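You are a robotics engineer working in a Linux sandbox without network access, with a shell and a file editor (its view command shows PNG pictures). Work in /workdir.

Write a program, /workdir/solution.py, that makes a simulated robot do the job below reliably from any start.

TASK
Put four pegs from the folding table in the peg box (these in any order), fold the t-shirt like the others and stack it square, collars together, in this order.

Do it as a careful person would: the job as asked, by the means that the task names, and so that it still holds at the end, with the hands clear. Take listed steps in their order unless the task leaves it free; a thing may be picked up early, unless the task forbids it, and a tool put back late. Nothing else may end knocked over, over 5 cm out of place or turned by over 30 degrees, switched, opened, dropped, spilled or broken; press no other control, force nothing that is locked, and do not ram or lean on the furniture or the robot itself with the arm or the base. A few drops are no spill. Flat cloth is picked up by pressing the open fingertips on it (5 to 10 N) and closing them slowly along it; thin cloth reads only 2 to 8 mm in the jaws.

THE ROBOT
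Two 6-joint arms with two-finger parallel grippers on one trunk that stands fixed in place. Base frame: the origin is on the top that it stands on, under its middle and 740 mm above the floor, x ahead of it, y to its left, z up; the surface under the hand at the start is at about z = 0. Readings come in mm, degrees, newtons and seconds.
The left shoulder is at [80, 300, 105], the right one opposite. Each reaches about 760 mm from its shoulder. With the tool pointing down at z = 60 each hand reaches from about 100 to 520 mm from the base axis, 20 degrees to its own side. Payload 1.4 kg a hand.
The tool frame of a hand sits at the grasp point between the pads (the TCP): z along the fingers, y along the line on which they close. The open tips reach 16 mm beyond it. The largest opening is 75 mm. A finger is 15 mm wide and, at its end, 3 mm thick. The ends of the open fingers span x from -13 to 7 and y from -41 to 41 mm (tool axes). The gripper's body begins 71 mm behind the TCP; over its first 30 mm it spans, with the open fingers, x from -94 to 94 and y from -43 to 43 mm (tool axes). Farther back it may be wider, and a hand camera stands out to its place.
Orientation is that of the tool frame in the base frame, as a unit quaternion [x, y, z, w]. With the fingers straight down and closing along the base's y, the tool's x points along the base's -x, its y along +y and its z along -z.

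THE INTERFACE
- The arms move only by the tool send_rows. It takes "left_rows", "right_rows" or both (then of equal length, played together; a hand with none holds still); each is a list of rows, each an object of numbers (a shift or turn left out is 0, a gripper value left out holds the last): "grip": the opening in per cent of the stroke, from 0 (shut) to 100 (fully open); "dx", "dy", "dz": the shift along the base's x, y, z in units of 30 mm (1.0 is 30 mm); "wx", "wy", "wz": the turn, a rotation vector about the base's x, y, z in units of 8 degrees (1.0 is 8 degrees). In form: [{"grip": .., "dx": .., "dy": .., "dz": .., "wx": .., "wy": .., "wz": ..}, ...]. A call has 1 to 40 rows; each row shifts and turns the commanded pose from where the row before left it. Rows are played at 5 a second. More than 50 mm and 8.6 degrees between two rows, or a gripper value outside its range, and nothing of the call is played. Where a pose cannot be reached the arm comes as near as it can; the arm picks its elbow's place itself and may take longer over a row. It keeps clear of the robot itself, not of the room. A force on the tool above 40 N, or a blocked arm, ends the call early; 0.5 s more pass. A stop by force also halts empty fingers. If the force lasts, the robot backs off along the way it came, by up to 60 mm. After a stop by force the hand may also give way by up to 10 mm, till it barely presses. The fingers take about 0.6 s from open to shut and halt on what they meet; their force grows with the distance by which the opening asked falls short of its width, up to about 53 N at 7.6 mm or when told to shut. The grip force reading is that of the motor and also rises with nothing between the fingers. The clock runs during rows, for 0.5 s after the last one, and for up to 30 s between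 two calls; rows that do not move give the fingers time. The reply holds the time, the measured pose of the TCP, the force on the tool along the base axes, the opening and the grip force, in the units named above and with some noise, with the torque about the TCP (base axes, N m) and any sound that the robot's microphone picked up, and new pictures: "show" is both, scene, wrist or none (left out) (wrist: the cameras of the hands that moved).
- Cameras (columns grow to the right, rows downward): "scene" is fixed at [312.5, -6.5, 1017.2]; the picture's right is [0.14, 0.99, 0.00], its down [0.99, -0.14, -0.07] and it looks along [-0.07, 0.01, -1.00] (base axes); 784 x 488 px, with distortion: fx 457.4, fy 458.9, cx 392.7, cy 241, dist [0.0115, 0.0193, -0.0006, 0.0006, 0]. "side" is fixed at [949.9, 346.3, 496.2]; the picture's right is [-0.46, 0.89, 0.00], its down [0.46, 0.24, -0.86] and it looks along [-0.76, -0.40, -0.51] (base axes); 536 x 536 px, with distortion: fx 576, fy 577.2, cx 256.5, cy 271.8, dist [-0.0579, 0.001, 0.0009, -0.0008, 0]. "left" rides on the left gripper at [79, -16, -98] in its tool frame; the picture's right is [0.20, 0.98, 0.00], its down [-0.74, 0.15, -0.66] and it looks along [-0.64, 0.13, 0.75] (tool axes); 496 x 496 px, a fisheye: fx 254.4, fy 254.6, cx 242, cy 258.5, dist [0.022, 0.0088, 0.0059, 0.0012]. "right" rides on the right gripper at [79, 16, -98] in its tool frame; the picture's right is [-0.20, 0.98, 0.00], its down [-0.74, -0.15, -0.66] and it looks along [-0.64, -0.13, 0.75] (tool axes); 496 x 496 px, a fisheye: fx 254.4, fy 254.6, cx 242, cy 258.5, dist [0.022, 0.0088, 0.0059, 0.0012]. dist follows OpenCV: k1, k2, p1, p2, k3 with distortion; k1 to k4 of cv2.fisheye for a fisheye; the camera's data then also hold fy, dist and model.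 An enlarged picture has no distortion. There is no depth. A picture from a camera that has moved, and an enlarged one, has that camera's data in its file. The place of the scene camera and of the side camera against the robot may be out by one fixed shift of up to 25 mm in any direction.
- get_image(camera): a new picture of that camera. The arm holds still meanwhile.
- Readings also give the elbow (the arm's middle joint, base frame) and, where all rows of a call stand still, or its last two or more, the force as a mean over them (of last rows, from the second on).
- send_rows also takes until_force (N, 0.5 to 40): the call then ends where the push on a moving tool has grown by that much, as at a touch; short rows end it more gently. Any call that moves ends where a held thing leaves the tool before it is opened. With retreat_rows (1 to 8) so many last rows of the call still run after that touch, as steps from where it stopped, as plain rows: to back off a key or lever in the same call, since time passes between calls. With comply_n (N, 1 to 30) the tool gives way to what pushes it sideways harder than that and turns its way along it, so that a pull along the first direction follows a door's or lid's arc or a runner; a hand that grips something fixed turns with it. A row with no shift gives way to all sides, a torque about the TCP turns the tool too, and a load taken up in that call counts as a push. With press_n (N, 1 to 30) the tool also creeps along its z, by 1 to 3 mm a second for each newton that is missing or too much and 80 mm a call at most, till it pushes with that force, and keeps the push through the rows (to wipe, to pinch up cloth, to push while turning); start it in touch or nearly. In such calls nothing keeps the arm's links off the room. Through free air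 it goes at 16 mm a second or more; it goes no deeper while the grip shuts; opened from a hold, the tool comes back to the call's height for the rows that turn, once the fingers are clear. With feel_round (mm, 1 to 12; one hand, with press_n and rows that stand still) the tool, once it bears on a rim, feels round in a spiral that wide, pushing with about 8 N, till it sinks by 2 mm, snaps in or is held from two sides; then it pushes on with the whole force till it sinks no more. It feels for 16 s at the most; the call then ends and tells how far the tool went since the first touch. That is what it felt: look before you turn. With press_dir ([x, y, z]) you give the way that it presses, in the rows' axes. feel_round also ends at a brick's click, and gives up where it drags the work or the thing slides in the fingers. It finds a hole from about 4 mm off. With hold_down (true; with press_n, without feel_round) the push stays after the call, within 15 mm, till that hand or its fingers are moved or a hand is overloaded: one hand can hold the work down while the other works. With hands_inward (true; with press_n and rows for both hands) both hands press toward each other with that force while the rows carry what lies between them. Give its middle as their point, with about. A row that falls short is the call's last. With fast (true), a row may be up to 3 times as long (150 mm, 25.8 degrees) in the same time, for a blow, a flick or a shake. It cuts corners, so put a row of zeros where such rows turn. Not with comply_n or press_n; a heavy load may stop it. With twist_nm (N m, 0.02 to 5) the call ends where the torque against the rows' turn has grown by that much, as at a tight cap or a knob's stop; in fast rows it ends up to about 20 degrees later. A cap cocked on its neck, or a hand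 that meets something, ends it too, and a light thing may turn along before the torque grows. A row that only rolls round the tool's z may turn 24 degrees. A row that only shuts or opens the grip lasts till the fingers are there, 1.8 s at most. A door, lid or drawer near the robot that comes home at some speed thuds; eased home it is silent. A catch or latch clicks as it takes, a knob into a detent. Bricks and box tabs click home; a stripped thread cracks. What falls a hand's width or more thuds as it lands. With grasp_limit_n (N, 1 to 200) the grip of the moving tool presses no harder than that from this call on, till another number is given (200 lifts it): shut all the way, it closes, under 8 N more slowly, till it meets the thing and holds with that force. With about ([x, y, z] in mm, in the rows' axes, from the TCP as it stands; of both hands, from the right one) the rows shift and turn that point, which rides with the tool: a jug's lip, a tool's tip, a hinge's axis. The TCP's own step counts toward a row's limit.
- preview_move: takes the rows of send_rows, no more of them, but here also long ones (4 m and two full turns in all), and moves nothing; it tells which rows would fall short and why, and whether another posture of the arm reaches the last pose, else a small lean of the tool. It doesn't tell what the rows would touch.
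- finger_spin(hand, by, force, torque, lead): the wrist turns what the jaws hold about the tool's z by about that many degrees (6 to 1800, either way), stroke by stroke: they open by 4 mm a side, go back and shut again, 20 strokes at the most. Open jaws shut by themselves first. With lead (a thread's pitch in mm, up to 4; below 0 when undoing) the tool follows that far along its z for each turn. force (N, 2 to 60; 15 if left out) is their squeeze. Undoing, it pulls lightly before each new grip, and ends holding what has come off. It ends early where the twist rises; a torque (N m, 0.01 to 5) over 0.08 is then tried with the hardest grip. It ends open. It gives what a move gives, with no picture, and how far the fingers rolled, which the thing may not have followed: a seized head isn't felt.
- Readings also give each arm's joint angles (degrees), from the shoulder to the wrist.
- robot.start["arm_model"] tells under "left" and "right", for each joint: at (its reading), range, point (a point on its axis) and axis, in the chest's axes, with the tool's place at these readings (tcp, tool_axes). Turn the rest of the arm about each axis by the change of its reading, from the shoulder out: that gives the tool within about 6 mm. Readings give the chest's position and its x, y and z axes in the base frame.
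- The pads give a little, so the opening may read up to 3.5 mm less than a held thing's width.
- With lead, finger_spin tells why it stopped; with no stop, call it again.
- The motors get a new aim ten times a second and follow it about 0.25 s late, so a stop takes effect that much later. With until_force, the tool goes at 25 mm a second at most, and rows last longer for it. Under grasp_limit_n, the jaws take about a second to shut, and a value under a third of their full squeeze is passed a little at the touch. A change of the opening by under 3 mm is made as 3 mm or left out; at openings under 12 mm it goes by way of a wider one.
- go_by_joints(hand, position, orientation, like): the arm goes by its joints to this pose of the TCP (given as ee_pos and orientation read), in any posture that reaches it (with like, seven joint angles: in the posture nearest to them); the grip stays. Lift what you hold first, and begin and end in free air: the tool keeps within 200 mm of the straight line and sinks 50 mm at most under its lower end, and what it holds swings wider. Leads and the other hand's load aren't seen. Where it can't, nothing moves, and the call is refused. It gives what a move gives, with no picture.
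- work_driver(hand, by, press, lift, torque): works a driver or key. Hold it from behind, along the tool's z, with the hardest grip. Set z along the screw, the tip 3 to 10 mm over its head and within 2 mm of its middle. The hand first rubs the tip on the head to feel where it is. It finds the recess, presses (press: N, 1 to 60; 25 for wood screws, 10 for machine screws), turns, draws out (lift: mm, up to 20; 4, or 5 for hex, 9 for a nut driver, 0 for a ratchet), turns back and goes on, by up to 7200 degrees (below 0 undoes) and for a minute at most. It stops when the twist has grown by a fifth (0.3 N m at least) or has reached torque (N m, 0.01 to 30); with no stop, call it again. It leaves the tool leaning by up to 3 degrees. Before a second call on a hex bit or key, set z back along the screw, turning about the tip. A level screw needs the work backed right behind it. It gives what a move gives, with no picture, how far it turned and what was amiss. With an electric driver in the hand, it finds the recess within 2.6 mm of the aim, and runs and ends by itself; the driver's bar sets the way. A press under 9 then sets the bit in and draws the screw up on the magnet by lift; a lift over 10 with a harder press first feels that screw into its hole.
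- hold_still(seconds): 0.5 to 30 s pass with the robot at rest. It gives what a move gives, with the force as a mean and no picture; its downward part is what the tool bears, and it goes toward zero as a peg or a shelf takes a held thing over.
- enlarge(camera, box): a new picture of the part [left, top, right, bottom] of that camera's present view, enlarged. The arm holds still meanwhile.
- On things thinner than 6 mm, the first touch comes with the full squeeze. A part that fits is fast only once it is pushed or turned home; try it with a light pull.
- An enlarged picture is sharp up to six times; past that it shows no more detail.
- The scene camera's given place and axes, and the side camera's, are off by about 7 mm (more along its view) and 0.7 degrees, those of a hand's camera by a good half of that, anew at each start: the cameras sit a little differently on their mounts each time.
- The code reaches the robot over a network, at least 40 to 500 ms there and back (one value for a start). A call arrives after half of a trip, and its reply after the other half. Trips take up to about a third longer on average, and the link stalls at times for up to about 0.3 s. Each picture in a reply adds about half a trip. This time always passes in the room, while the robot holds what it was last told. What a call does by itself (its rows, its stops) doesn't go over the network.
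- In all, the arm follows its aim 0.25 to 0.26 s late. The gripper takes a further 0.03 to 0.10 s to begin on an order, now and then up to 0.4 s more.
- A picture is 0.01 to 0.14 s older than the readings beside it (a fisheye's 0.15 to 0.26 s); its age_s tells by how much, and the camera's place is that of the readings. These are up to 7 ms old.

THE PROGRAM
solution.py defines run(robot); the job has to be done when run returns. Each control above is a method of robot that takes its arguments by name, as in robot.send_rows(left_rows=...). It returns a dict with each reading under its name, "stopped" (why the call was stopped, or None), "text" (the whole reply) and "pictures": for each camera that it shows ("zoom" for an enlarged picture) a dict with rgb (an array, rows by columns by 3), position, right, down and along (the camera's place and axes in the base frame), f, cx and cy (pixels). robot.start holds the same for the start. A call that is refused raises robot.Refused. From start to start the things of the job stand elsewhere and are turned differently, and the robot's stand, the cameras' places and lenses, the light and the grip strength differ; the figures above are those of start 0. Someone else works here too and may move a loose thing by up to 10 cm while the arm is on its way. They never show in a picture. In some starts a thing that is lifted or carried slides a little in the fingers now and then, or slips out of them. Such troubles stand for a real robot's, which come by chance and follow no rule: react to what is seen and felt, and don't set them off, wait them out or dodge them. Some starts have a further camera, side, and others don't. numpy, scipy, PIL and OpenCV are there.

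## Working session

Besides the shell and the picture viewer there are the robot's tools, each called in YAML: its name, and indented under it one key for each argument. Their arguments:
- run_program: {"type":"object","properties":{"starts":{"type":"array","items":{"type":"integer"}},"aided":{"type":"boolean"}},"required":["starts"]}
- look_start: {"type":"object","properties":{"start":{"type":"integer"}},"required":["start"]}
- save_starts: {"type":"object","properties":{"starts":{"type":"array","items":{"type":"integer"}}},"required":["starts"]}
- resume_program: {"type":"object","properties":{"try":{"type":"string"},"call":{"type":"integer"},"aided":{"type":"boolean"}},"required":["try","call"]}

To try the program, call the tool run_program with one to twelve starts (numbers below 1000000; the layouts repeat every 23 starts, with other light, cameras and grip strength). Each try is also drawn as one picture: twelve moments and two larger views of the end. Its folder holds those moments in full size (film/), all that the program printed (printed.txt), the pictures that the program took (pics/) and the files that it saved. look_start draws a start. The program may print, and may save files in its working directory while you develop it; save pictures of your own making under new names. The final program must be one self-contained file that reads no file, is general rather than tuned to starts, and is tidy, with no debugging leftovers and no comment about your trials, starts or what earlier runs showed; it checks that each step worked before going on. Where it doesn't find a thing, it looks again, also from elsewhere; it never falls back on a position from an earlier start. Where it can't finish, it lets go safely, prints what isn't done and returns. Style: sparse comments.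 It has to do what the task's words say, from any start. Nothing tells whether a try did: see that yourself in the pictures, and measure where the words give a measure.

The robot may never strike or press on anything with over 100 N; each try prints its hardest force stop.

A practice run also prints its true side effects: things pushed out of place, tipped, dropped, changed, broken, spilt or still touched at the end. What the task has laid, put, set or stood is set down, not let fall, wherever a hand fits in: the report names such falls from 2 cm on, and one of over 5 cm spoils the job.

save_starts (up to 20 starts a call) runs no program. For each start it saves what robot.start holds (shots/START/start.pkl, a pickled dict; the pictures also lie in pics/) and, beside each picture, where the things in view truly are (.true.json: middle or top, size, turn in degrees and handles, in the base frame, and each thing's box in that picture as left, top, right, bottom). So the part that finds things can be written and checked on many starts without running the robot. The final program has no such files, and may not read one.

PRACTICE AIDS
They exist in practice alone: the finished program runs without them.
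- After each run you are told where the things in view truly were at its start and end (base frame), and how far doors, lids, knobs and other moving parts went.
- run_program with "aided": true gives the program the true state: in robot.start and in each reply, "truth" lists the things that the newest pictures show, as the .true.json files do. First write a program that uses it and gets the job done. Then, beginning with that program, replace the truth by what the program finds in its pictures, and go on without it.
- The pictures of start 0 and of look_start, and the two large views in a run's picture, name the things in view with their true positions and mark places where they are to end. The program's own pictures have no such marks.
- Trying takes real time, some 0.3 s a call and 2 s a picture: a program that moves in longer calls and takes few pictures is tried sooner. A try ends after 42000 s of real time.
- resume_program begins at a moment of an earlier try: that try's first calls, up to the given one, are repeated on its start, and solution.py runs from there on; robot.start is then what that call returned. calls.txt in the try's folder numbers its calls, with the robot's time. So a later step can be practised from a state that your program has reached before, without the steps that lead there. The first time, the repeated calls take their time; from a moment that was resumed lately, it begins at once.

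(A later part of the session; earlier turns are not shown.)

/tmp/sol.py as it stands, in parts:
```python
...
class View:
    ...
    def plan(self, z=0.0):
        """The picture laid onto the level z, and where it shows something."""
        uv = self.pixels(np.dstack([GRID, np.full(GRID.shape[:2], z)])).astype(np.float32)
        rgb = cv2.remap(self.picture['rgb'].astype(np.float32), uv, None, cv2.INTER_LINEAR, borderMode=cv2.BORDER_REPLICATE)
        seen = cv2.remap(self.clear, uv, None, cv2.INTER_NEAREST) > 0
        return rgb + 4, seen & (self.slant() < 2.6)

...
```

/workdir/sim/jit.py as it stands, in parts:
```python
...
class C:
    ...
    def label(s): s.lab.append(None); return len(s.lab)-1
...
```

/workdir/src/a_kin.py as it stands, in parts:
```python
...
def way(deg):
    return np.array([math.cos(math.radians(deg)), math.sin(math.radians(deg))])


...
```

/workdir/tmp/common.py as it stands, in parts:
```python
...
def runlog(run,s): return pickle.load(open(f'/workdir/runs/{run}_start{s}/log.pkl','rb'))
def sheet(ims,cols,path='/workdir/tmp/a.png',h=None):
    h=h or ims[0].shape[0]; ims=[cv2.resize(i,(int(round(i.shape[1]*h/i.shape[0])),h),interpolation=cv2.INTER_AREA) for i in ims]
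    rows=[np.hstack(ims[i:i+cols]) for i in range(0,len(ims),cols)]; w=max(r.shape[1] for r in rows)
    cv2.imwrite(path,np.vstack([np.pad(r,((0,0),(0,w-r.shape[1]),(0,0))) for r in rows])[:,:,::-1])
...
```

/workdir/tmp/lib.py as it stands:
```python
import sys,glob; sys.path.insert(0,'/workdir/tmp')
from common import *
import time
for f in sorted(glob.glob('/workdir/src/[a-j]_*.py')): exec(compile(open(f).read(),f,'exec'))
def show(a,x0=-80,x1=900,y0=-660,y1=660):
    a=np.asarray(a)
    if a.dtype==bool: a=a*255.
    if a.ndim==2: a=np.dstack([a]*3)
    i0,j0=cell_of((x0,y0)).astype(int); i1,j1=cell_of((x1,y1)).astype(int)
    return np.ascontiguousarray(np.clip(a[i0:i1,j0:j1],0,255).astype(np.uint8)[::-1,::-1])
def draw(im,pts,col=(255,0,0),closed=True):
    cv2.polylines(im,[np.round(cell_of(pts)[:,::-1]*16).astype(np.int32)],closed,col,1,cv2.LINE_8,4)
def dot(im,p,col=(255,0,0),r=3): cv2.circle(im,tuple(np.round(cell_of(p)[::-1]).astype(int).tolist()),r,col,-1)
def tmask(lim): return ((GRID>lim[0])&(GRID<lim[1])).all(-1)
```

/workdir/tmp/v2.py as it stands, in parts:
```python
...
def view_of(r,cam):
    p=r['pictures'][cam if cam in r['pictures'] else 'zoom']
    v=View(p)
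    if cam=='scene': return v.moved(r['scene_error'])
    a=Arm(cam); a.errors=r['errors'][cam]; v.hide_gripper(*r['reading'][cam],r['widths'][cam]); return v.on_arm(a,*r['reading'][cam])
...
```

run_program:
  starts: [0,1,2,5,7,12,20,18,4,8,11,19]
  aided: true

```text
start 0: the program ran to its end; ended at 559 s after 330 calls; force stops 0; side effects: none; picture: runs/009_start0/film.png
truly, at the start (base frame, mm): peg middle [189.0, 29.0, 8.0], turned 142.0 degrees; peg box inside top [347.0, -200.0, 5.0], turned 114.0 degrees; peg middle [554.0, -69.0, 8.0], turned -40.0 degrees; peg middle [578.0, 158.0, 8.0], turned -72.0 degrees; peg middle [144.0, -233.0, 8.0], turned -85.0 degrees; blue t-shirt middle [329.0, 135.0, 32.0], its own corners (two of the hem, then the upper outer ends) [[345.0, 146.0, 21.0], [324.0, 149.0, 1.0], [315.0, 74.0, 1.0], [295.0, 238.0, 7.0]], the middle of its top edge [266.0, 134.0, 1.0], 19% lying open; folded yellow t-shirt middle [452.0, 347.0, 31.0], turned 84.0 degrees; folded red t-shirt middle [442.0, 361.0, 10.0], turned 81.0 degrees; peg box middle [347.0, -200.0, 20.0], turned 114.0 degrees
truly, at the end (base frame, mm): peg middle [318.0, -216.0, 13.0], turned 112.0 degrees; peg box inside top [342.0, -201.0, 5.0], turned 115.0 degrees; peg middle [373.0, -188.0, 13.0], turned -67.0 degrees; peg middle [345.0, -202.0, 13.0], turned 116.0 degrees; peg middle [342.0, -208.0, 29.0], turned -24.0 degrees; blue t-shirt middle [349.0, -29.0, 13.0], its own corners (two of the hem, then the upper outer ends) [[237.0, 149.0, 10.0], [242.0, 146.0, 11.0], [395.0, -44.0, 20.0], [516.0, -21.0, 9.0]], the middle of its top edge [402.0, -208.0, 1.0], 42% lying open; folded yellow t-shirt middle [452.0, 347.0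, 31.0], turned 84.0 degrees; folded red t-shirt middle [442.0, 361.0, 10.0], turned 81.0 degrees
the t-shirt could not be spread out

start 1: the program ran to its end; ended at 494 s after 334 calls; force stops 0; side effects: none; picture: runs/009_start1/film.png
truly, at the start (base frame, mm): peg middle [186.0, -4.0, 8.0], turned -70.0 degrees; peg box inside top [407.0, -224.0, 5.0], turned 155.0 degrees; peg middle [537.0, -288.0, 8.0], turned -113.0 degrees; peg middle [237.0, -40.0, 8.0], turned -87.0 degrees; peg middle [274.0, 111.0, 8.0], turned 100.0 degrees; blue t-shirt middle [443.0, 140.0, 32.0], its own corners (two of the hem, then the upper outer ends) [[461.0, 147.0, 21.0], [441.0, 154.0, 1.0], [420.0, 81.0, 1.0], [427.0, 246.0, 7.0]], the middle of its top edge [381.0, 148.0, 1.0], 19% lying open; folded yellow t-shirt middle [358.0, 371.0, 31.0], turned 69.0 degrees; peg box middle [407.0, -224.0, 20.0], turned 155.0 degrees; folded red t-shirt middle [352.0, 378.0, 10.0], turned 66.0 degrees
truly, at the end (base frame, mm): peg middle [37.0, -142.0, 13.0], turned -177.0 degrees; peg box inside top [33.0, -119.0, 5.0], turned -178.0 degrees; peg middle [37.0, -94.0, 13.0], turned -177.0 degrees; peg middle [35.0, -115.0, 13.0], turned -177.0 degrees; peg middle [36.0, -117.0, 29.0], turned 28.0 degrees; blue t-shirt middle [353.0, 348.0, 39.0], its own corners (two of the hem, then the upper outer ends) [[225.0, 335.0, 2.0], [354.0, 237.0, 11.0], [305.0, 342.0, 28.0], [392.0, 507.0, 47.0]], the middle of its top edge [279.0, 320.0, 29.0], 29% lying open; peg box middle [33.0, -119.0, 20.0], turned -178.0 degrees; folded yellow t-shirt middle [367.0, 437.0, 31.0], turned 66.0 degrees; folded red t-shirt middle [347.0, 403.0, 10.0], turned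 60.0 degrees
Failed('the peg box is not back in its place')

start 2: the program ran to its end; ended at 545 s after 358 calls; force stops 0; side effects: none; picture: runs/009_start2/film.png
truly, at the start (base frame, mm): peg middle [596.0, 15.0, 8.0], turned -105.0 degrees; peg box inside top [157.0, -148.0, 5.0], turned 161.0 degrees; peg middle [453.0, -97.0, 8.0], turned 24.0 degrees; peg middle [353.0, -66.0, 8.0], turned 59.0 degrees; peg middle [515.0, -178.0, 8.0], turned 97.0 degrees; blue t-shirt middle [387.0, 179.0, 32.0], its own corners (two of the hem, then the upper outer ends) [[401.0, 193.0, 21.0], [380.0, 191.0, 1.0], [391.0, 116.0, 1.0], [327.0, 268.0, 7.0]], the middle of its top edge [328.0, 160.0, 1.0], 19% lying open; folded yellow t-shirt middle [491.0, 451.0, 31.0], turned 87.0 degrees; folded red t-shirt middle [482.0, 463.0, 10.0], turned 84.0 degrees; peg box middle [157.0, -148.0, 20.0], turned 161.0 degrees
truly, at the end (base frame, mm): peg middle [141.0, -178.0, 13.0], turned -19.0 degrees; peg box inside top [153.0, -149.0, 5.0], turned 162.0 degrees; peg middle [158.0, -126.0, 13.0], turned -19.0 degrees; peg middle [150.0, -151.0, 13.0], turned 162.0 degrees; peg middle [155.0, -161.0, 29.0], turned -174.0 degrees; blue t-shirt middle [370.0, -35.0, 8.0], its own corners (two of the hem, then the upper outer ends) [[203.0, 32.0, 36.0], [277.0, -143.0, 9.0], [467.0, -241.0, 8.0], [497.0, -4.0, 22.0]], the middle of its top edge [552.0, -2.0, 2.0], 62% lying open; folded yellow t-shirt middle [491.0, 451.0, 31.0], turned 87.0 degrees; folded red t-shirt middle [482.0, 463.0, 10.0], turned 84.0 degrees
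folds

start 5: the program ran to its end; ended at 517 s after 398 calls; force stops 0; side effects: none; picture: runs/009_start5/film.png
truly, at the start (base frame, mm): peg middle [302.0, -5.0, 8.0], turned -169.0 degrees; peg box inside top [544.0, -144.0, 5.0], turned 160.0 degrees; peg middle [138.0, -190.0, 8.0], turned 138.0 degrees; peg middle [201.0, 66.0, 8.0], turned 107.0 degrees; peg middle [354.0, -173.0, 8.0], turned -58.0 degrees; blue t-shirt middle [414.0, 150.0, 32.0], its own corners (two of the hem, then the upper outer ends) [[433.0, 151.0, 21.0], [416.0, 165.0, 1.0], [373.0, 102.0, 1.0], [430.0, 256.0, 7.0]], the middle of its top edge [357.0, 177.0, 1.0], 20% lying open; folded yellow t-shirt middle [424.0, 407.0, 31.0], turned 108.0 degrees; folded red t-shirt middle [411.0, 407.0, 10.0], turned 106.0 degrees; peg box middle [544.0, -144.0, 20.0], turned 160.0 degrees
truly, at the end (base frame, mm): peg middle [37.0, -151.0, 13.0], turned 1.0 degrees; peg box inside top [37.0, -123.0, 5.0], turned -179.0 degrees; peg middle [36.0, -102.0, 13.0], turned -179.0 degrees; peg middle [33.0, -127.0, 13.0], turned 1.0 degrees; peg middle [36.0, -124.0, 29.0], turned 29.0 degrees; blue t-shirt middle [361.0, -35.0, 6.0], its own corners (two of the hem, then the upper outer ends) [[168.0, -155.0, 27.0], [175.0, 52.0, 28.0], [471.0, -51.0, 18.0], [474.0, -237.0, 12.0]], the middle of its top edge [554.0, 1.0, 2.0], 70% lying open; peg box middle [37.0, -123.0, 20.0], turned -179.0 degrees; folded yellow t-shirt middle [424.0, 407.0, 31.0], turned 108.0 degrees; folded red t-shirt middle [411.0, 407.0, 10.0], turned 106.0 degrees
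folds
Failed('the peg box is not back in its place')

start 7: the program ran to its end; ended at 470 s after 365 calls; force stops 0; side effects: none; picture: runs/009_start7/film.png
truly, at the start (base frame, mm): peg middle [214.0, -38.0, 8.0], turned -163.0 degrees; peg box inside top [325.0, -224.0, 5.0], turned -10.0 degrees; peg middle [546.0, 54.0, 8.0], turned -114.0 degrees; peg middle [175.0, -221.0, 8.0], turned 77.0 degrees; peg middle [485.0, -95.0, 8.0], turned -164.0 degrees; blue t-shirt middle [358.0, 107.0, 32.0], its own corners (two of the hem, then the upper outer ends) [[374.0, 118.0, 21.0], [353.0, 120.0, 1.0], [347.0, 45.0, 1.0], [319.0, 207.0, 7.0]], the middle of its top edge [296.0, 101.0, 1.0], 20% lying open; peg box middle [325.0, -224.0, 20.0], turned -10.0 degrees; folded yellow t-shirt middle [416.0, 447.0, 31.0], turned 90.0 degrees; folded red t-shirt middle [405.0, 455.0, 10.0], turned 88.0 degrees
truly, at the end (base frame, mm): peg middle [314.0, -247.0, 13.0], turned -13.0 degrees; peg box inside top [314.0, -227.0, 5.0], turned -10.0 degrees; peg middle [320.0, -204.0, 13.0], turned 171.0 degrees; peg middle [318.0, -227.0, 13.0], turned 170.0 degrees; peg middle [316.0, -233.0, 29.0], turned -163.0 degrees; blue t-shirt middle [341.0, 371.0, 36.0], its own corners (two of the hem, then the upper outer ends) [[180.0, 311.0, 23.0], [287.0, 221.0, 23.0], [411.0, 357.0, 8.0], [359.0, 436.0, 76.0]], the middle of its top edge [434.0, 463.0, 43.0], 42% lying open; folded yellow t-shirt middle [416.0, 447.0, 31.0], turned 90.0 degrees; folded red t-shirt middle [405.0, 455.0, 10.0], turned 88.0 degrees

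start 12: the program ran to its end; ended at 536 s after 785 calls; force stops 0; side effects: none; picture: runs/009_start12/film.png
truly, at the start (base frame, mm): peg middle [321.0, 15.0, 8.0], turned -94.0 degrees; peg box inside top [518.0, -111.0, 5.0], turned 93.0 degrees; peg middle [214.0, 220.0, 8.0], turned 75.0 degrees; peg middle [255.0, -169.0, 8.0], turned 54.0 degrees; peg middle [287.0, -91.0, 8.0], turned 13.0 degrees; blue t-shirt middle [464.0, 139.0, 32.0], its own corners (two of the hem, then the upper outer ends) [[479.0, 152.0, 21.0], [457.0, 151.0, 1.0], [462.0, 76.0, 1.0], [412.0, 232.0, 7.0]], the middle of its top edge [403.0, 125.0, 1.0], 20% lying open; folded yellow t-shirt middle [460.0, 422.0, 31.0], turned 92.0 degrees; folded red t-shirt middle [448.0, 428.0, 10.0], turned 90.0 degrees; peg box middle [518.0, -111.0, 20.0], turned 93.0 degrees
truly, at the end (base frame, mm): peg middle [491.0, -112.0, 13.0], turned 94.0 degrees; peg box inside top [517.0, -112.0, 5.0], turned 94.0 degrees; peg middle [542.0, -113.0, 13.0], turned 92.0 degrees; peg middle [515.0, -107.0, 13.0], turned -85.0 degrees; peg middle [511.0, -118.0, 29.0], turned -57.0 degrees; blue t-shirt middle [602.0, -34.0, -6.0], its own corners (two of the hem, then the upper outer ends) [[428.0, -18.0, 25.0], [585.0, -145.0, 20.0], [665.0, -205.0, -112.0], [637.0, 9.0, 34.0]], the middle of its top edge [650.0, 22.0, -95.0], 30% lying open; folded yellow t-shirt middle [460.0, 422.0, 31.0], turned 92.0 degrees; folded red t-shirt middle [448.0, 428.0, 10.0], turned 90.0 degrees
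folds

start 20: the program ran to its end; ended at 411 s after 306 calls; force stops 0; side effects: none; picture: runs/009_start20/film.png
truly, at the start (base frame, mm): peg middle [172.0, -129.0, 8.0], turned 119.0 degrees; peg box inside top [385.0, -177.0, 5.0], turned -160.0 degrees; peg middle [151.0, -249.0, 8.0], turned 154.0 degrees; peg middle [436.0, -35.0, 8.0], turned -152.0 degrees; peg middle [481.0, 128.0, 8.0], turned -119.0 degrees; blue t-shirt middle [264.0, 95.0, 32.0], its own corners (two of the hem, then the upper outer ends) [[281.0, 104.0, 21.0], [260.0, 108.0, 1.0], [250.0, 33.0, 1.0], [232.0, 197.0, 7.0]], the middle of its top edge [202.0, 94.0, 1.0], 19% lying open; folded yellow t-shirt middle [363.0, 375.0, 31.0], turned 79.0 degrees; folded red t-shirt middle [355.0, 389.0, 10.0], turned 77.0 degrees; peg box middle [385.0, -177.0, 20.0], turned -160.0 degrees
truly, at the end (base frame, mm): peg middle [382.0, -156.0, 13.0], turned -161.0 degrees; peg box inside top [388.0, -180.0, 5.0], turned -161.0 degrees; peg middle [400.0, -205.0, 13.0], turned 15.0 degrees; peg middle [389.0, -182.0, 13.0], turned -161.0 degrees; peg middle [393.0, -184.0, 29.0], turned -137.0 degrees; blue t-shirt middle [452.0, -1.0, -7.0], its own corners (two of the hem, then the upper outer ends) [[404.0, 249.0, 2.0], [206.0, 38.0, 10.0], [465.0, -181.0, 30.0], [540.0, 75.0, -149.0]], the middle of its top edge [558.0, -144.0, -20.0], 63% lying open; folded yellow t-shirt middle [363.0, 375.0, 31.0], turned 79.0 degrees; folded red t-shirt middle [355.0, 389.0, 10.0], turned 77.0 degrees
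the t-shirt could not be spread out

start 18: the program ran to its end; ended at 671 s after 374 calls; force stops 0; side effects: none; picture: runs/009_start18/film.png
truly, at the start (base frame, mm): peg middle [258.0, -232.0, 8.0], turned -55.0 degrees; peg box inside top [398.0, -243.0, 5.0], turned 11.0 degrees; peg middle [179.0, -170.0, 8.0], turned -61.0 degrees; peg middle [447.0, 170.0, 8.0], turned -54.0 degrees; peg middle [418.0, -62.0, 8.0], turned -117.0 degrees; blue t-shirt middle [267.0, 164.0, 32.0], its own corners (two of the hem, then the upper outer ends) [[279.0, 179.0, 21.0], [258.0, 176.0, 1.0], [274.0, 102.0, 1.0], [202.0, 250.0, 7.0]], the middle of its top edge [208.0, 142.0, 1.0], 20% lying open; peg box middle [398.0, -243.0, 20.0], turned 11.0 degrees; folded yellow t-shirt middle [314.0, 374.0, 31.0], turned 92.0 degrees; folded red t-shirt middle [302.0, 381.0, 10.0], turned 90.0 degrees
truly, at the end (base frame, mm): peg middle [402.0, -262.0, 13.0], turned 12.0 degrees; peg box inside top [398.0, -233.0, 5.0], turned 10.0 degrees; peg middle [389.0, -210.0, 13.0], turned -172.0 degrees; peg middle [401.0, -235.0, 13.0], turned -172.0 degrees; peg middle [400.0, -232.0, 29.0], turned 37.0 degrees; blue t-shirt middle [368.0, 12.0, 10.0], its own corners (two of the hem, then the upper outer ends) [[302.0, -116.0, 21.0], [186.0, 65.0, 12.0], [417.0, 167.0, 1.0], [495.0, -93.0, 10.0]], the middle of its top edge [546.0, 52.0, 2.0], 59% lying open; folded yellow t-shirt middle [314.0, 374.0, 31.0], turned 92.0 degrees; folded red t-shirt middle [302.0, 381.0, 10.0], turned 90.0 degrees
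folds

start 4: the program ran to its end; ended at 664 s after 476 calls; force stops 0; side effects: none; picture: runs/009_start4/film.png
truly, at the start (base frame, mm): peg middle [287.0, -275.0, 8.0], turned 127.0 degrees; peg box inside top [248.0, 8.0, 5.0], turned 121.0 degrees; peg middle [490.0, -218.0, 8.0], turned -20.0 degrees; peg middle [422.0, 99.0, 8.0], turned -76.0 degrees; peg middle [391.0, -265.0, 8.0], turned -149.0 degrees; blue t-shirt middle [465.0, -107.0, 33.0], its own corners (two of the hem, then the upper outer ends) [[474.0, -125.0, 21.0], [479.0, -104.0, 1.0], [405.0, -90.0, 1.0], [569.0, -79.0, 7.0]], the middle of its top edge [467.0, -44.0, 1.0], 20% lying open; peg box middle [248.0, 8.0, 20.0], turned 121.0 degrees; folded yellow t-shirt middle [681.0, -121.0, 31.0], turned -20.0 degrees; folded red t-shirt middle [689.0, -115.0, 10.0], turned -23.0 degrees
truly, at the end (base frame, mm): peg middle [212.0, -10.0, 13.0], turned -59.0 degrees; peg box inside top [242.0, 11.0, 5.0], turned 121.0 degrees; peg middle [268.0, 29.0, 13.0], turned -54.0 degrees; peg middle [239.0, 12.0, 13.0], turned -59.0 degrees; peg middle [237.0, 12.0, 29.0], turned -30.0 degrees; blue t-shirt middle [341.0, -68.0, 13.0], its own corners (two of the hem, then the upper outer ends) [[300.0, -47.0, 37.0], [202.0, -182.0, 7.0], [480.0, -167.0, 31.0], [356.0, 121.0, 25.0]], the middle of its top edge [452.0, 6.0, 2.0], 48% lying open
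folds

start 8: the program ran to its end; ended at 711 s after 510 calls; force stops 0; side effects: none; picture: runs/009_start8/film.png
truly, at the start (base frame, mm): peg middle [180.0, -117.0, 8.0], turned -127.0 degrees; peg box inside top [182.0, 40.0, 5.0], turned 23.0 degrees; peg middle [229.0, 241.0, 8.0], turned -106.0 degrees; peg middle [304.0, -251.0, 8.0], turned -21.0 degrees; peg middle [537.0, -281.0, 8.0], turned -81.0 degrees; blue t-shirt middle [489.0, -122.0, 32.0], its own corners (two of the hem, then the upper outer ends) [[498.0, -139.0, 21.0], [502.0, -118.0, 1.0], [427.0, -108.0, 1.0], [591.0, -90.0, 7.0]], the middle of its top edge [487.0, -60.0, 1.0], 19% lying open; peg box middle [182.0, 40.0, 20.0], turned 23.0 degrees; folded yellow t-shirt middle [710.0, -77.0, 31.0], turned -30.0 degrees; folded red t-shirt middle [717.0, -73.0, 10.0], turned -33.0 degrees
truly, at the end (base frame, mm): peg middle [171.0, 66.0, 13.0], turned -156.0 degrees; peg box inside top [179.0, 40.0, 5.0], turned 24.0 degrees; peg middle [186.0, 9.0, 13.0], turned -163.0 degrees; peg middle [179.0, 41.0, 13.0], turned 24.0 degrees; peg middle [186.0, 44.0, 29.0], turned -130.0 degrees; blue t-shirt middle [350.0, -39.0, 10.0], its own corners (two of the hem, then the upper outer ends) [[239.0, 92.0, 28.0], [171.0, -132.0, 16.0], [493.0, -200.0, 21.0], [357.0, 151.0, 19.0]], the middle of its top edge [478.0, -10.0, 2.0], 58% lying open
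folds

start 11: the program ran to its end; ended at 669 s after 679 calls; force stops 0; side effects: none; picture: runs/009_start11/film.png
truly, at the start (base frame, mm): peg middle [513.0, -254.0, 8.0], turned 125.0 degrees; peg box inside top [275.0, -20.0, 5.0], turned 93.0 degrees; peg middle [390.0, 167.0, 8.0], turned -151.0 degrees; peg middle [142.0, 140.0, 8.0], turned -156.0 degrees; peg middle [181.0, -95.0, 8.0], turned -81.0 degrees; blue t-shirt middle [458.0, -80.0, 32.0], its own corners (two of the hem, then the upper outer ends) [[472.0, -94.0, 21.0], [470.0, -72.0, 1.0], [395.0, -84.0, 1.0], [547.0, -20.0, 7.0]], the middle of its top edge [439.0, -21.0, 1.0], 19% lying open; peg box middle [275.0, -20.0, 20.0], turned 93.0 degrees; folded yellow t-shirt middle [691.0, -65.0, 31.0], turned -14.0 degrees; folded red t-shirt middle [702.0, -57.0, 10.0], turned -17.0 degrees
truly, at the end (base frame, mm): peg middle [26.0, -153.0, 13.0], turned 5.0 degrees; peg box inside top [30.0, -120.0, 5.0], turned 179.0 degrees; peg middle [31.0, -96.0, 13.0], turned 1.0 degrees; peg middle [32.0, -122.0, 13.0], turned -180.0 degrees; peg middle [30.0, -118.0, 29.0], turned -152.0 degrees; blue t-shirt middle [370.0, -32.0, 6.0], its own corners (two of the hem, then the upper outer ends) [[188.0, -168.0, 11.0], [190.0, 38.0, 35.0], [464.0, -34.0, 25.0], [486.0, -236.0, 10.0]], the middle of its top edge [565.0, 8.0, 2.0], 71% lying open; peg box middle [30.0, -120.0, 20.0], turned 179.0 degrees; folded yellow t-shirt middle [691.0, -65.0, 31.0], turned -14.0 degrees; folded red t-shirt middle [702.0, -57.0, 10.0], turned -17.0 degrees
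the t-shirt could not be spread out
Failed('the peg box is not back in its place')

start 19: the program ran to its end; ended at 416 s after 436 calls; force stops 0; side effects: none; picture: runs/009_start19/film.png
truly, at the start (base frame, mm): peg middle [143.0, -108.0, 8.0], turned 178.0 degrees; peg box inside top [147.0, 118.0, 5.0], turned -162.0 degrees; peg middle [314.0, -187.0, 8.0], turned 67.0 degrees; peg middle [453.0, 156.0, 8.0], turned -123.0 degrees; peg middle [116.0, -190.0, 8.0], turned -109.0 degrees; blue t-shirt middle [460.0, -86.0, 32.0], its own corners (two of the hem, then the upper outer ends) [[474.0, -100.0, 21.0], [472.0, -79.0, 1.0], [397.0, -88.0, 1.0], [550.0, -29.0, 7.0]], the middle of its top edge [443.0, -26.0, 1.0], 20% lying open; peg box middle [147.0, 118.0, 20.0], turned -162.0 degrees; folded yellow t-shirt middle [720.0, -133.0, 31.0], turned 11.0 degrees; folded red t-shirt middle [719.0, -119.0, 10.0], turned 9.0 degrees
truly, at the end (base frame, mm): peg middle [35.0, 86.0, 13.0], turned 174.0 degrees; peg box inside top [34.0, 118.0, 5.0], turned -180.0 degrees; peg middle [32.0, 142.0, 13.0], turned -179.0 degrees; peg middle [36.0, 117.0, 13.0], turned -179.0 degrees; peg middle [37.0, 122.0, 29.0], turned 29.0 degrees; blue t-shirt middle [367.0, -49.0, 6.0], its own corners (two of the hem, then the upper outer ends) [[188.0, 31.0, 37.0], [206.0, -168.0, 8.0], [490.0, -185.0, 18.0], [467.0, -49.0, 25.0]], the middle of its top edge [560.0, -31.0, 2.0], 66% lying open; peg box middle [34.0, 118.0, 20.0], turned -180.0 degrees; folded yellow t-shirt middle [720.0, -133.0, 31.0], turned 11.0 degrees; folded red t-shirt middle [719.0, -119.0, 10.0], turned 9.0 degrees
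folds
Failed('the peg box is not back in its place')
```

```bash
cd /workdir; for s in 0 1 2 5 7 12 20 18 4 8 11 19; do echo "== $s: $(grep -E '^(VARIANT|END|spoilt|SPOILT|FAILED|open|hem|strip|packet|lay |left folded|carry failed)' runs/009_start$s/log.txt | sed -E 's/^hem \[([0-9.]+).*/hem\1/; s/^hem None/-/; s/^lay ([0-9]+).*/L\1/; s/^open ([0-9]+)\.[0-9]+ ([0-9-]+).*/open\1,\2/; s/spoilt a pinch came up empty/EMPTY/; s/spoilt the cloth slipped.*/SLIP/; s/^carry failed.*//; s/\.[0-9]+//g' | cut -c1-60 | tr '\n' ' ')"; done
```

```text
== 0: VARIANT one 559 - hem17 L447 hem12 L393 hem12 L442 hem15 L362 hem19 hem23 L461 hem12 L423 hem7 open62,25  SLIP - hem17 L424 FAILED the t-shirt could not be spread out END 4220 
== 1: VARIANT D 390 - hem17 L407 hem16 L393 hem6 open70,17 L286 hem6 open32,2 left folded [150, 0] 3 92 116 strip [349, 14] 1 400 233 packet [[240, 4], -8] 194 254 2466 
== 2: VARIANT H 489 - hem24 L450 hem11 L396 hem14 L430 hem17 L329 hem17 hem16 L437 hem12 L399 hem9 open58,7 L285 hem7 open31,4 SPOILT a pinch came up empty hem12 hem22 L458 hem18 L407 hem3 open91,0 L290 hem6 open8,3 left folded [161, -20] 3 73 91 SPOILT the flap is out of reach FAILED folds END 4190 
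== 5: VARIANT D 446 - hem18 L443 hem20 L355 hem12 L448 hem15 L279 hem6 open65,0 L261 hem9 open30,5 left folded [158, 1] 0 94 102  SPOILT the cloth slipped or the arm was stopped hem15 hem20 L461 hem16 L396 hem6 open100,-1 L290 hem2 open8,8 left folded [160, -7] -2 65 105 SPOILT the flap is out of reach FAILED folds 
== 7: VARIANT one 402 - hem12 L366 hem18 L442 hem17 L461 hem3 open77,-1 L299 hem3 open5,4 left folded [167, -25] 0 99 105 SPOILT the flap is out of reach hem9 open46,5 L257 hem9 open27,8 left folded [165, 27] 0 110 115 strip [358, 61] 16 404 243 packet [[273, 20], 13] 229 279 2977 END 3292 
== 12: VARIANT H 417 - hem15 L430 hem17 L361 hem19 L446 hem16 L340 hem14 hem20 L454 hem19 L451 hem3 open76,-1 L295 hem3 open16,-0 left folded [163, -21] 1 88 126 SPOILT the flap is out of reach hem8 open66,-0 spoilt the tips are out of reach hem8 open67,-0 spoilt the tips are out of reach hem8 open66,-0 spoilt the tips are out of reach hem8 open67,-0 spoilt the tips are out of reach hem8 open67,-0 spoilt the tips are out of reach hem8 open67,-0 spoilt the tips are out of reach hem8 open66,-0 spoilt the tips are out of reach hem8 open66,-0 spoilt the tips are out of reach hem8 open67,-0 spoilt the tips are out of reach hem8 open67,-0 spoilt the tips are out of reach hem8 open66,-0  SPOILT the cloth slipped or the arm was stopped FAILED folds END 3955 
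== 20: VARIANT D 383 - hem17 L474 hem17 L462 hem4 open67,73 EMPTY hem24 L284 hem6 open70,-0 L286 hem10 L441 hem13 L350 hem13 L451 hem13 L351 hem4 open5,17 spoilt the tips are out of reach FAILED the t-shirt could not be spread out END 3324 
== 18: VARIANT one 482 - hem21 L441 hem14 L343 hem11 L458 hem18 L354 hem3 open66,1 L292 hem2 open7,1 left folded [156, 4] -1 96 100 strip [347, -4] 177 407 209 SPOILT a pinch came up empty hem25 hem24 L467 hem24 L425 hem13 L454 hem17 L451 hem25 hem16 L416 hem16 L397 hem7 open50,32 L273 hem8 open36,3 SPOILT the flap is out of reach FAILED folds END 4843 
== 4: VARIANT H 439 - hem21 L387 hem19 L387 hem17 L439 hem14 L465 hem3 open84,0 L298 hem3 open3,7 SPOILT the flap is out of reach hem3 open3,7 SPOILT the flap is out of reach FAILED folds END 3207 
== 8: VARIANT D 415 - hem21 L396 hem15 L453 hem15 L442 hem4 open80,-1 L288 hem5 open1,12 SPOILT the flap is out of reach hem5 open1,12 SPOILT the flap is out of reach FAILED folds END 3085 
== 11: VARIANT one 469 - hem19 L361 hem18 L370 hem22 L408 hem21 L358 hem14 hem20 L445 hem21 L478 hem16 L476 hem4 open89,0 L296 hem3 open5,4 left folded [203, 46] -29 36 77 SPOILT the flap is out of reach hem15 spoilt the tip is out of reach hem14 spoilt the tip is out of reach hem15 spoilt the tip is out of reach hem15 spoilt the tip is out of reach hem15 spoilt the tip is out of reach hem15 spoilt the tip is out of reach hem15 spoilt the tip is out of reach hem14 spoilt the tip is out of reach hem15 spoilt the tip is out of reach hem15 spoilt the tip is out of reach hem15 spoilt the tip is out of reach FAILED the t-shirt could not be spread out 
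== 19: VARIANT H 402 - hem17 L420 hem22 L458 hem12 L453 hem5 open78,-0 L290 hem6 open5,7 left folded [187, -14] -6 53 102 SPOILT the flap is out of reach hem10 hem15 L469 hem19 L459 hem2 open85,-0 L299 hem4 open11,3 left folded [169, -22] -0 65 102 SPOILT the flap is out of reach FAILED folds 
```

```bash
cd /workdir && cat > tmp/seq.py <<'E'
from lib import *
from v2 import view_of
def shots(run,s,box=(60,660,-340,340),h=230,kinds=('enlarge',)):
    st,L=runlog(run,s); out=[]; last=None; pins=[]
    for name,kw,r in L:
        if name in kinds:
            cam='zoom' if name=='enlarge' else kw['camera']
            im=np.ascontiguousarray(np.clip(view_of(r,cam).plan(4)[0],0,255).astype(np.uint8))
            T=[t for t in r.get('truth') or [] if t['name']=='blue t-shirt']
            if T:
                for p,c in zip(T[0]['own_corners']+[T[0]['neck']],((255,255,0),(255,160,0),(0,255,0),(0,255,255),(255,0,255))): dot(im,p[:2],c,3)
            out.append([im,r['call']]); 
        if name=='note' and kw[0]=='pinch' and out:
            for w in kw[1].values(): draw(out[-1][0],np.array([w[:2]-17*way(w[3]+90),w[:2]+17*way(w[3]+90)]),(255,0,0))
    return [label(show(im,*box),f'{s}:{n}') for im,n in out]
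if __name__=='__main__':
    ims=[]
    for s in sys.argv[2].split(','): ims+=shots(sys.argv[1],int(s))
    sheet(ims,8,h=215)
E
cat tmp/v2.py; cd tmp && python3 seq.py 009 0,1,2
```

```text
from lib import *
def view_of(r,cam):
    p=r['pictures'][cam if cam in r['pictures'] else 'zoom']
    v=View(p)
    if cam=='scene': return v.moved(r['scene_error'])
    a=Arm(cam); a.errors=r['errors'][cam]; v.hide_gripper(*r['reading'][cam],r['widths'][cam]); return v.on_arm(a,*r['reading'][cam])
if __name__=='__main__':
  ims=[]
  for s in (0,3,4,13,19,21):
    st,L=runlog('007',s)
    k=[i for i,l in enumerate(L) if l[0]=='note' and l[1][0]=='pile'][-1]; pile=L[k][1][2]
    n,kw,r=L[k-1]; v=view_of(r,kw['camera']); im=np.clip(v.plan(34)[0],0,255).astype(np.uint8).copy()
    draw(im,rectangle(*pile)); c=pile[0]
    ims.append(label(cv2.resize(show(im,c[0]-170,c[0]+170,c[1]-170,c[1]+170),(400,400)),s))
    t=[t for t in st['truth'] if 'yellow' in t['name']]; print(s,np.round(pile[0]),np.round(pile[1:]),t and (t[0]['centre'],t[0]['size'],t[0]['yaw']))
  for s in (0,3,4,13,19,21):
    st,L=runlog('007',s)
    n,kw,r=[l for l in L if l[0]=='get_image' and l[1]['camera']=='scene'][1]
    v=view_of(r,'scene'); im=np.clip(v.plan(8)[0],0,255).astype(np.uint8).copy()
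    for p,rr in (((0,0),50),((60,300),35),((60,-300),35)): draw(im,np.array([np.array(p)+rr*way(a) for a in range(0,360,20)]))
    ims.append(label(cv2.resize(show(im,-80,300,-380,380),(800,400)),s))
  sheet(ims[:6],6,'/workdir/tmp/a.png',300); sheet(ims[6:],3,'/workdir/tmp/b.png',300)
  cv2.imwrite('/workdir/tmp/a.png',np.vstack([cv2.imread('/workdir/tmp/a.png'),cv2.imread('/workdir/tmp/b.png')]))Traceback (most recent call last):
  File "/workdir/tmp/seq.py", line 18, in <module>
    for s in sys.argv[2].split(','): ims+=shots(sys.argv[1],int(s))
                                          ~~~~~^^^^^^^^^^^^^^^^^^^^
  File "/workdir/tmp/seq.py", line 8, in shots
    im=np.ascontiguousarray(np.clip(view_of(r,cam).plan(4)[0],0,255).astype(np.uint8))
                                    ~~~~~~~^^^^^^^
  File "/workdir/tmp/v2.py", line 6, in view_of
    a=Arm(cam); a.errors=r['errors'][cam]; v.hide_gripper(*r['reading'][cam],r['widths'][cam]); return v.on_arm(a,*r['reading'][cam])
  File "/workdir/src/a_kin.py", line 102, in __init__
    self.side = SIDE[hand]
                ~~~~^^^^^^
KeyError: 'zoom'
```

View /workdir/tmp/a.png

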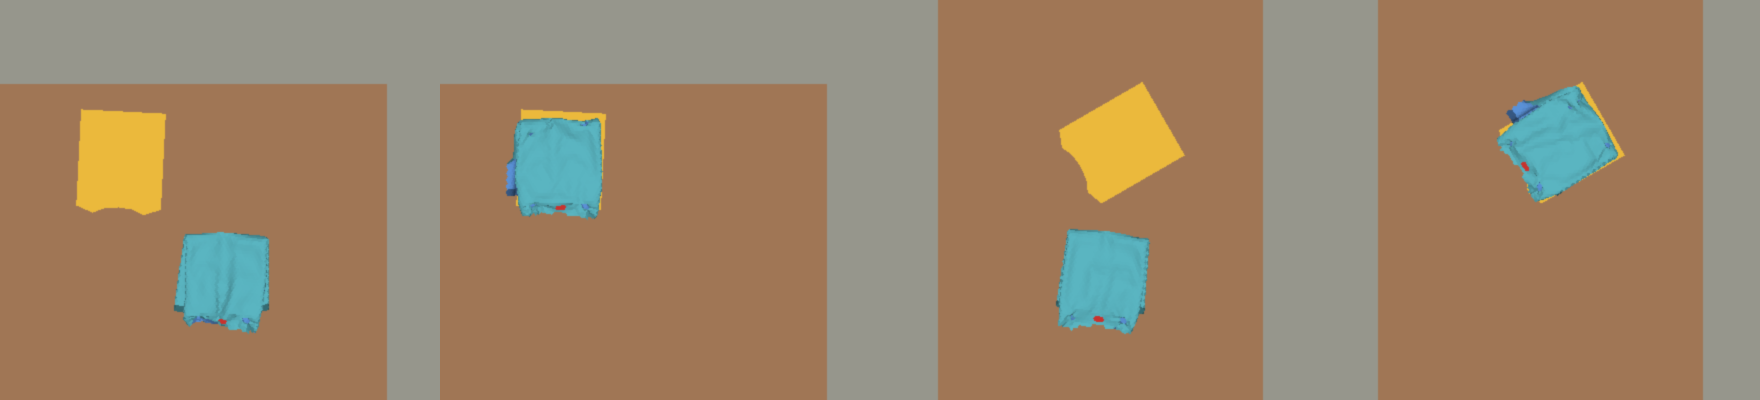

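```bash
cd /workdir/tmp && sed -i "s/cam='zoom' if name=='enlarge' else kw\['camera'\]/cam=kw['camera']/" seq.py && python3 seq.py 009 1,2,7
```

```text
(no output)
```

View /workdir/tmp/a.png

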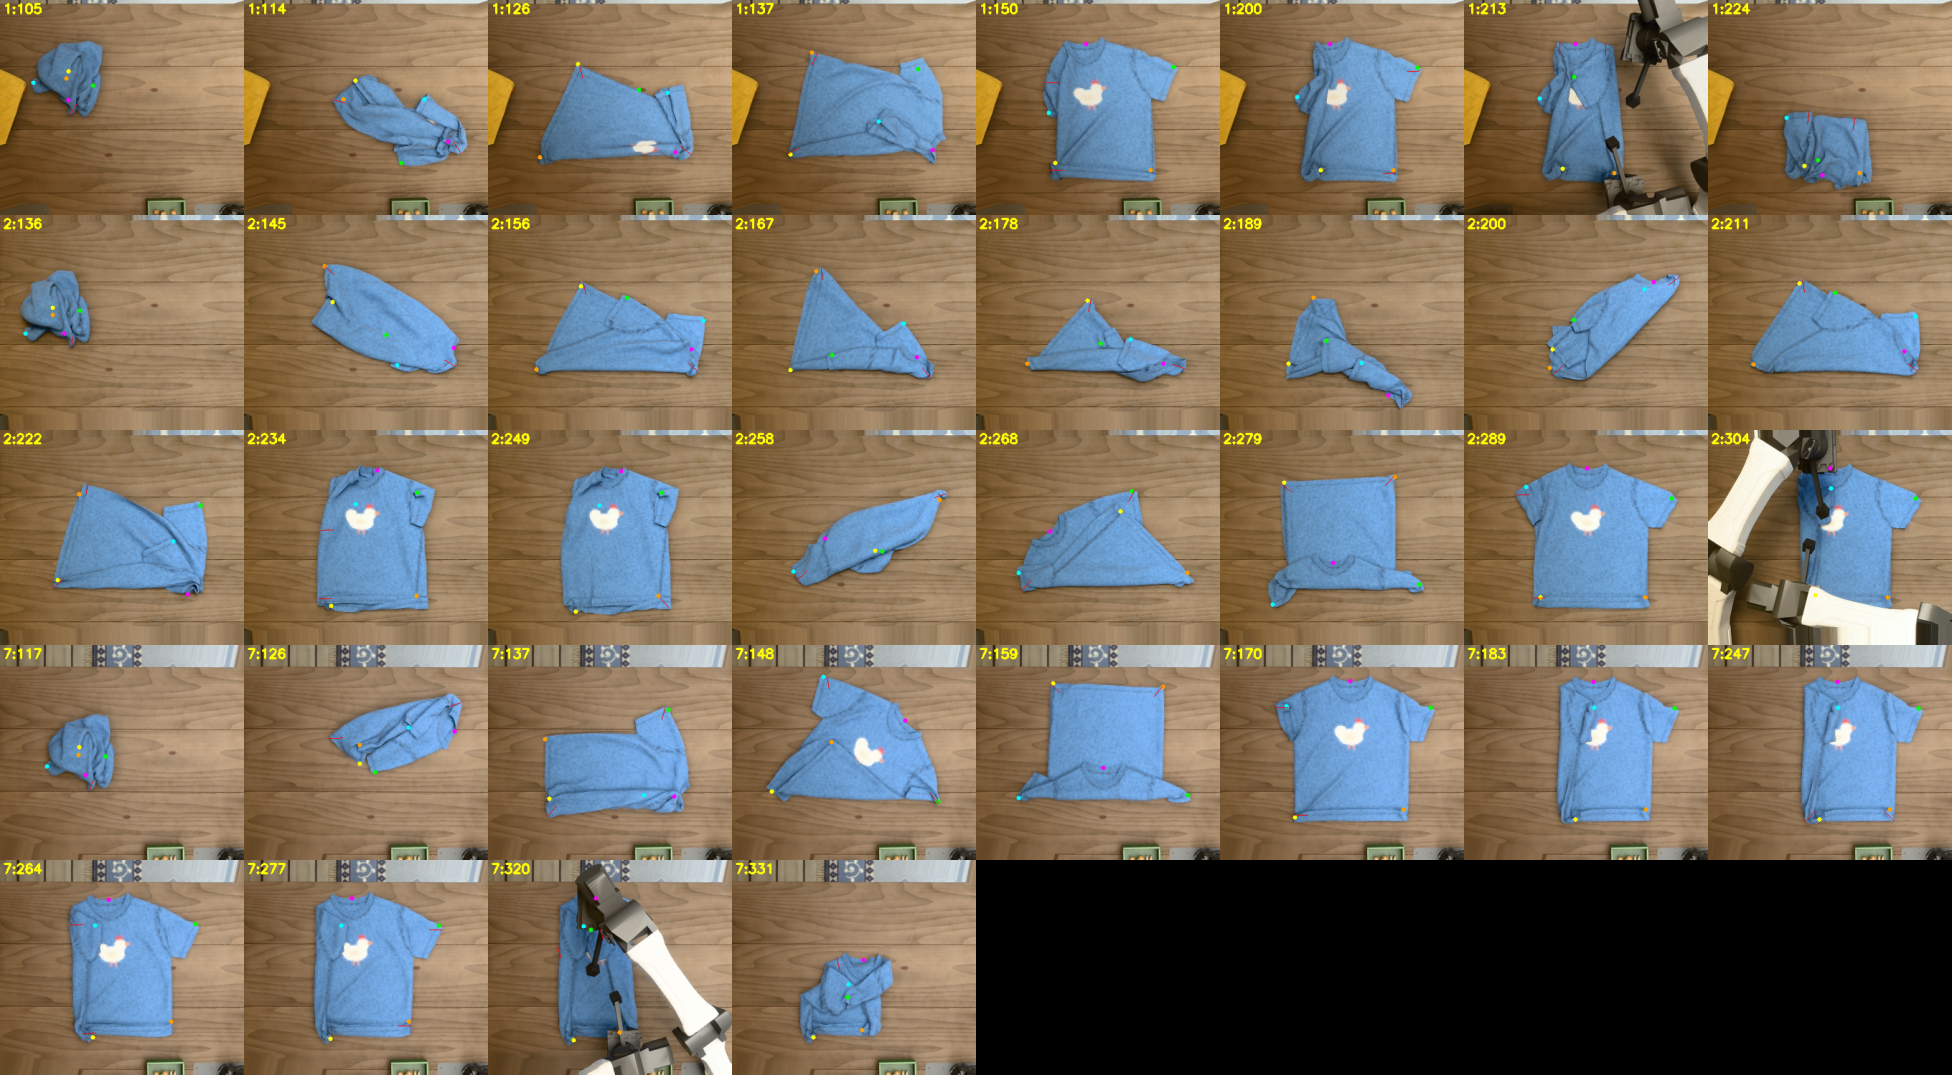

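```bash
cd /workdir/tmp && python3 - <<'E'
from seq import *
ims=[]
for s,n in ((0,11),(5,13),(12,12),(20,11)): ims+=shots('009',s)[:n]
sheet(ims,10,h=172)
ims=[]
for s,n in ((18,10),(4,7),(8,6),(11,12),(19,13)): ims+=shots('009',s)[:n]
sheet(ims,10,'/workdir/tmp/b.png',h=172)
E
```

```text
(no output)
```

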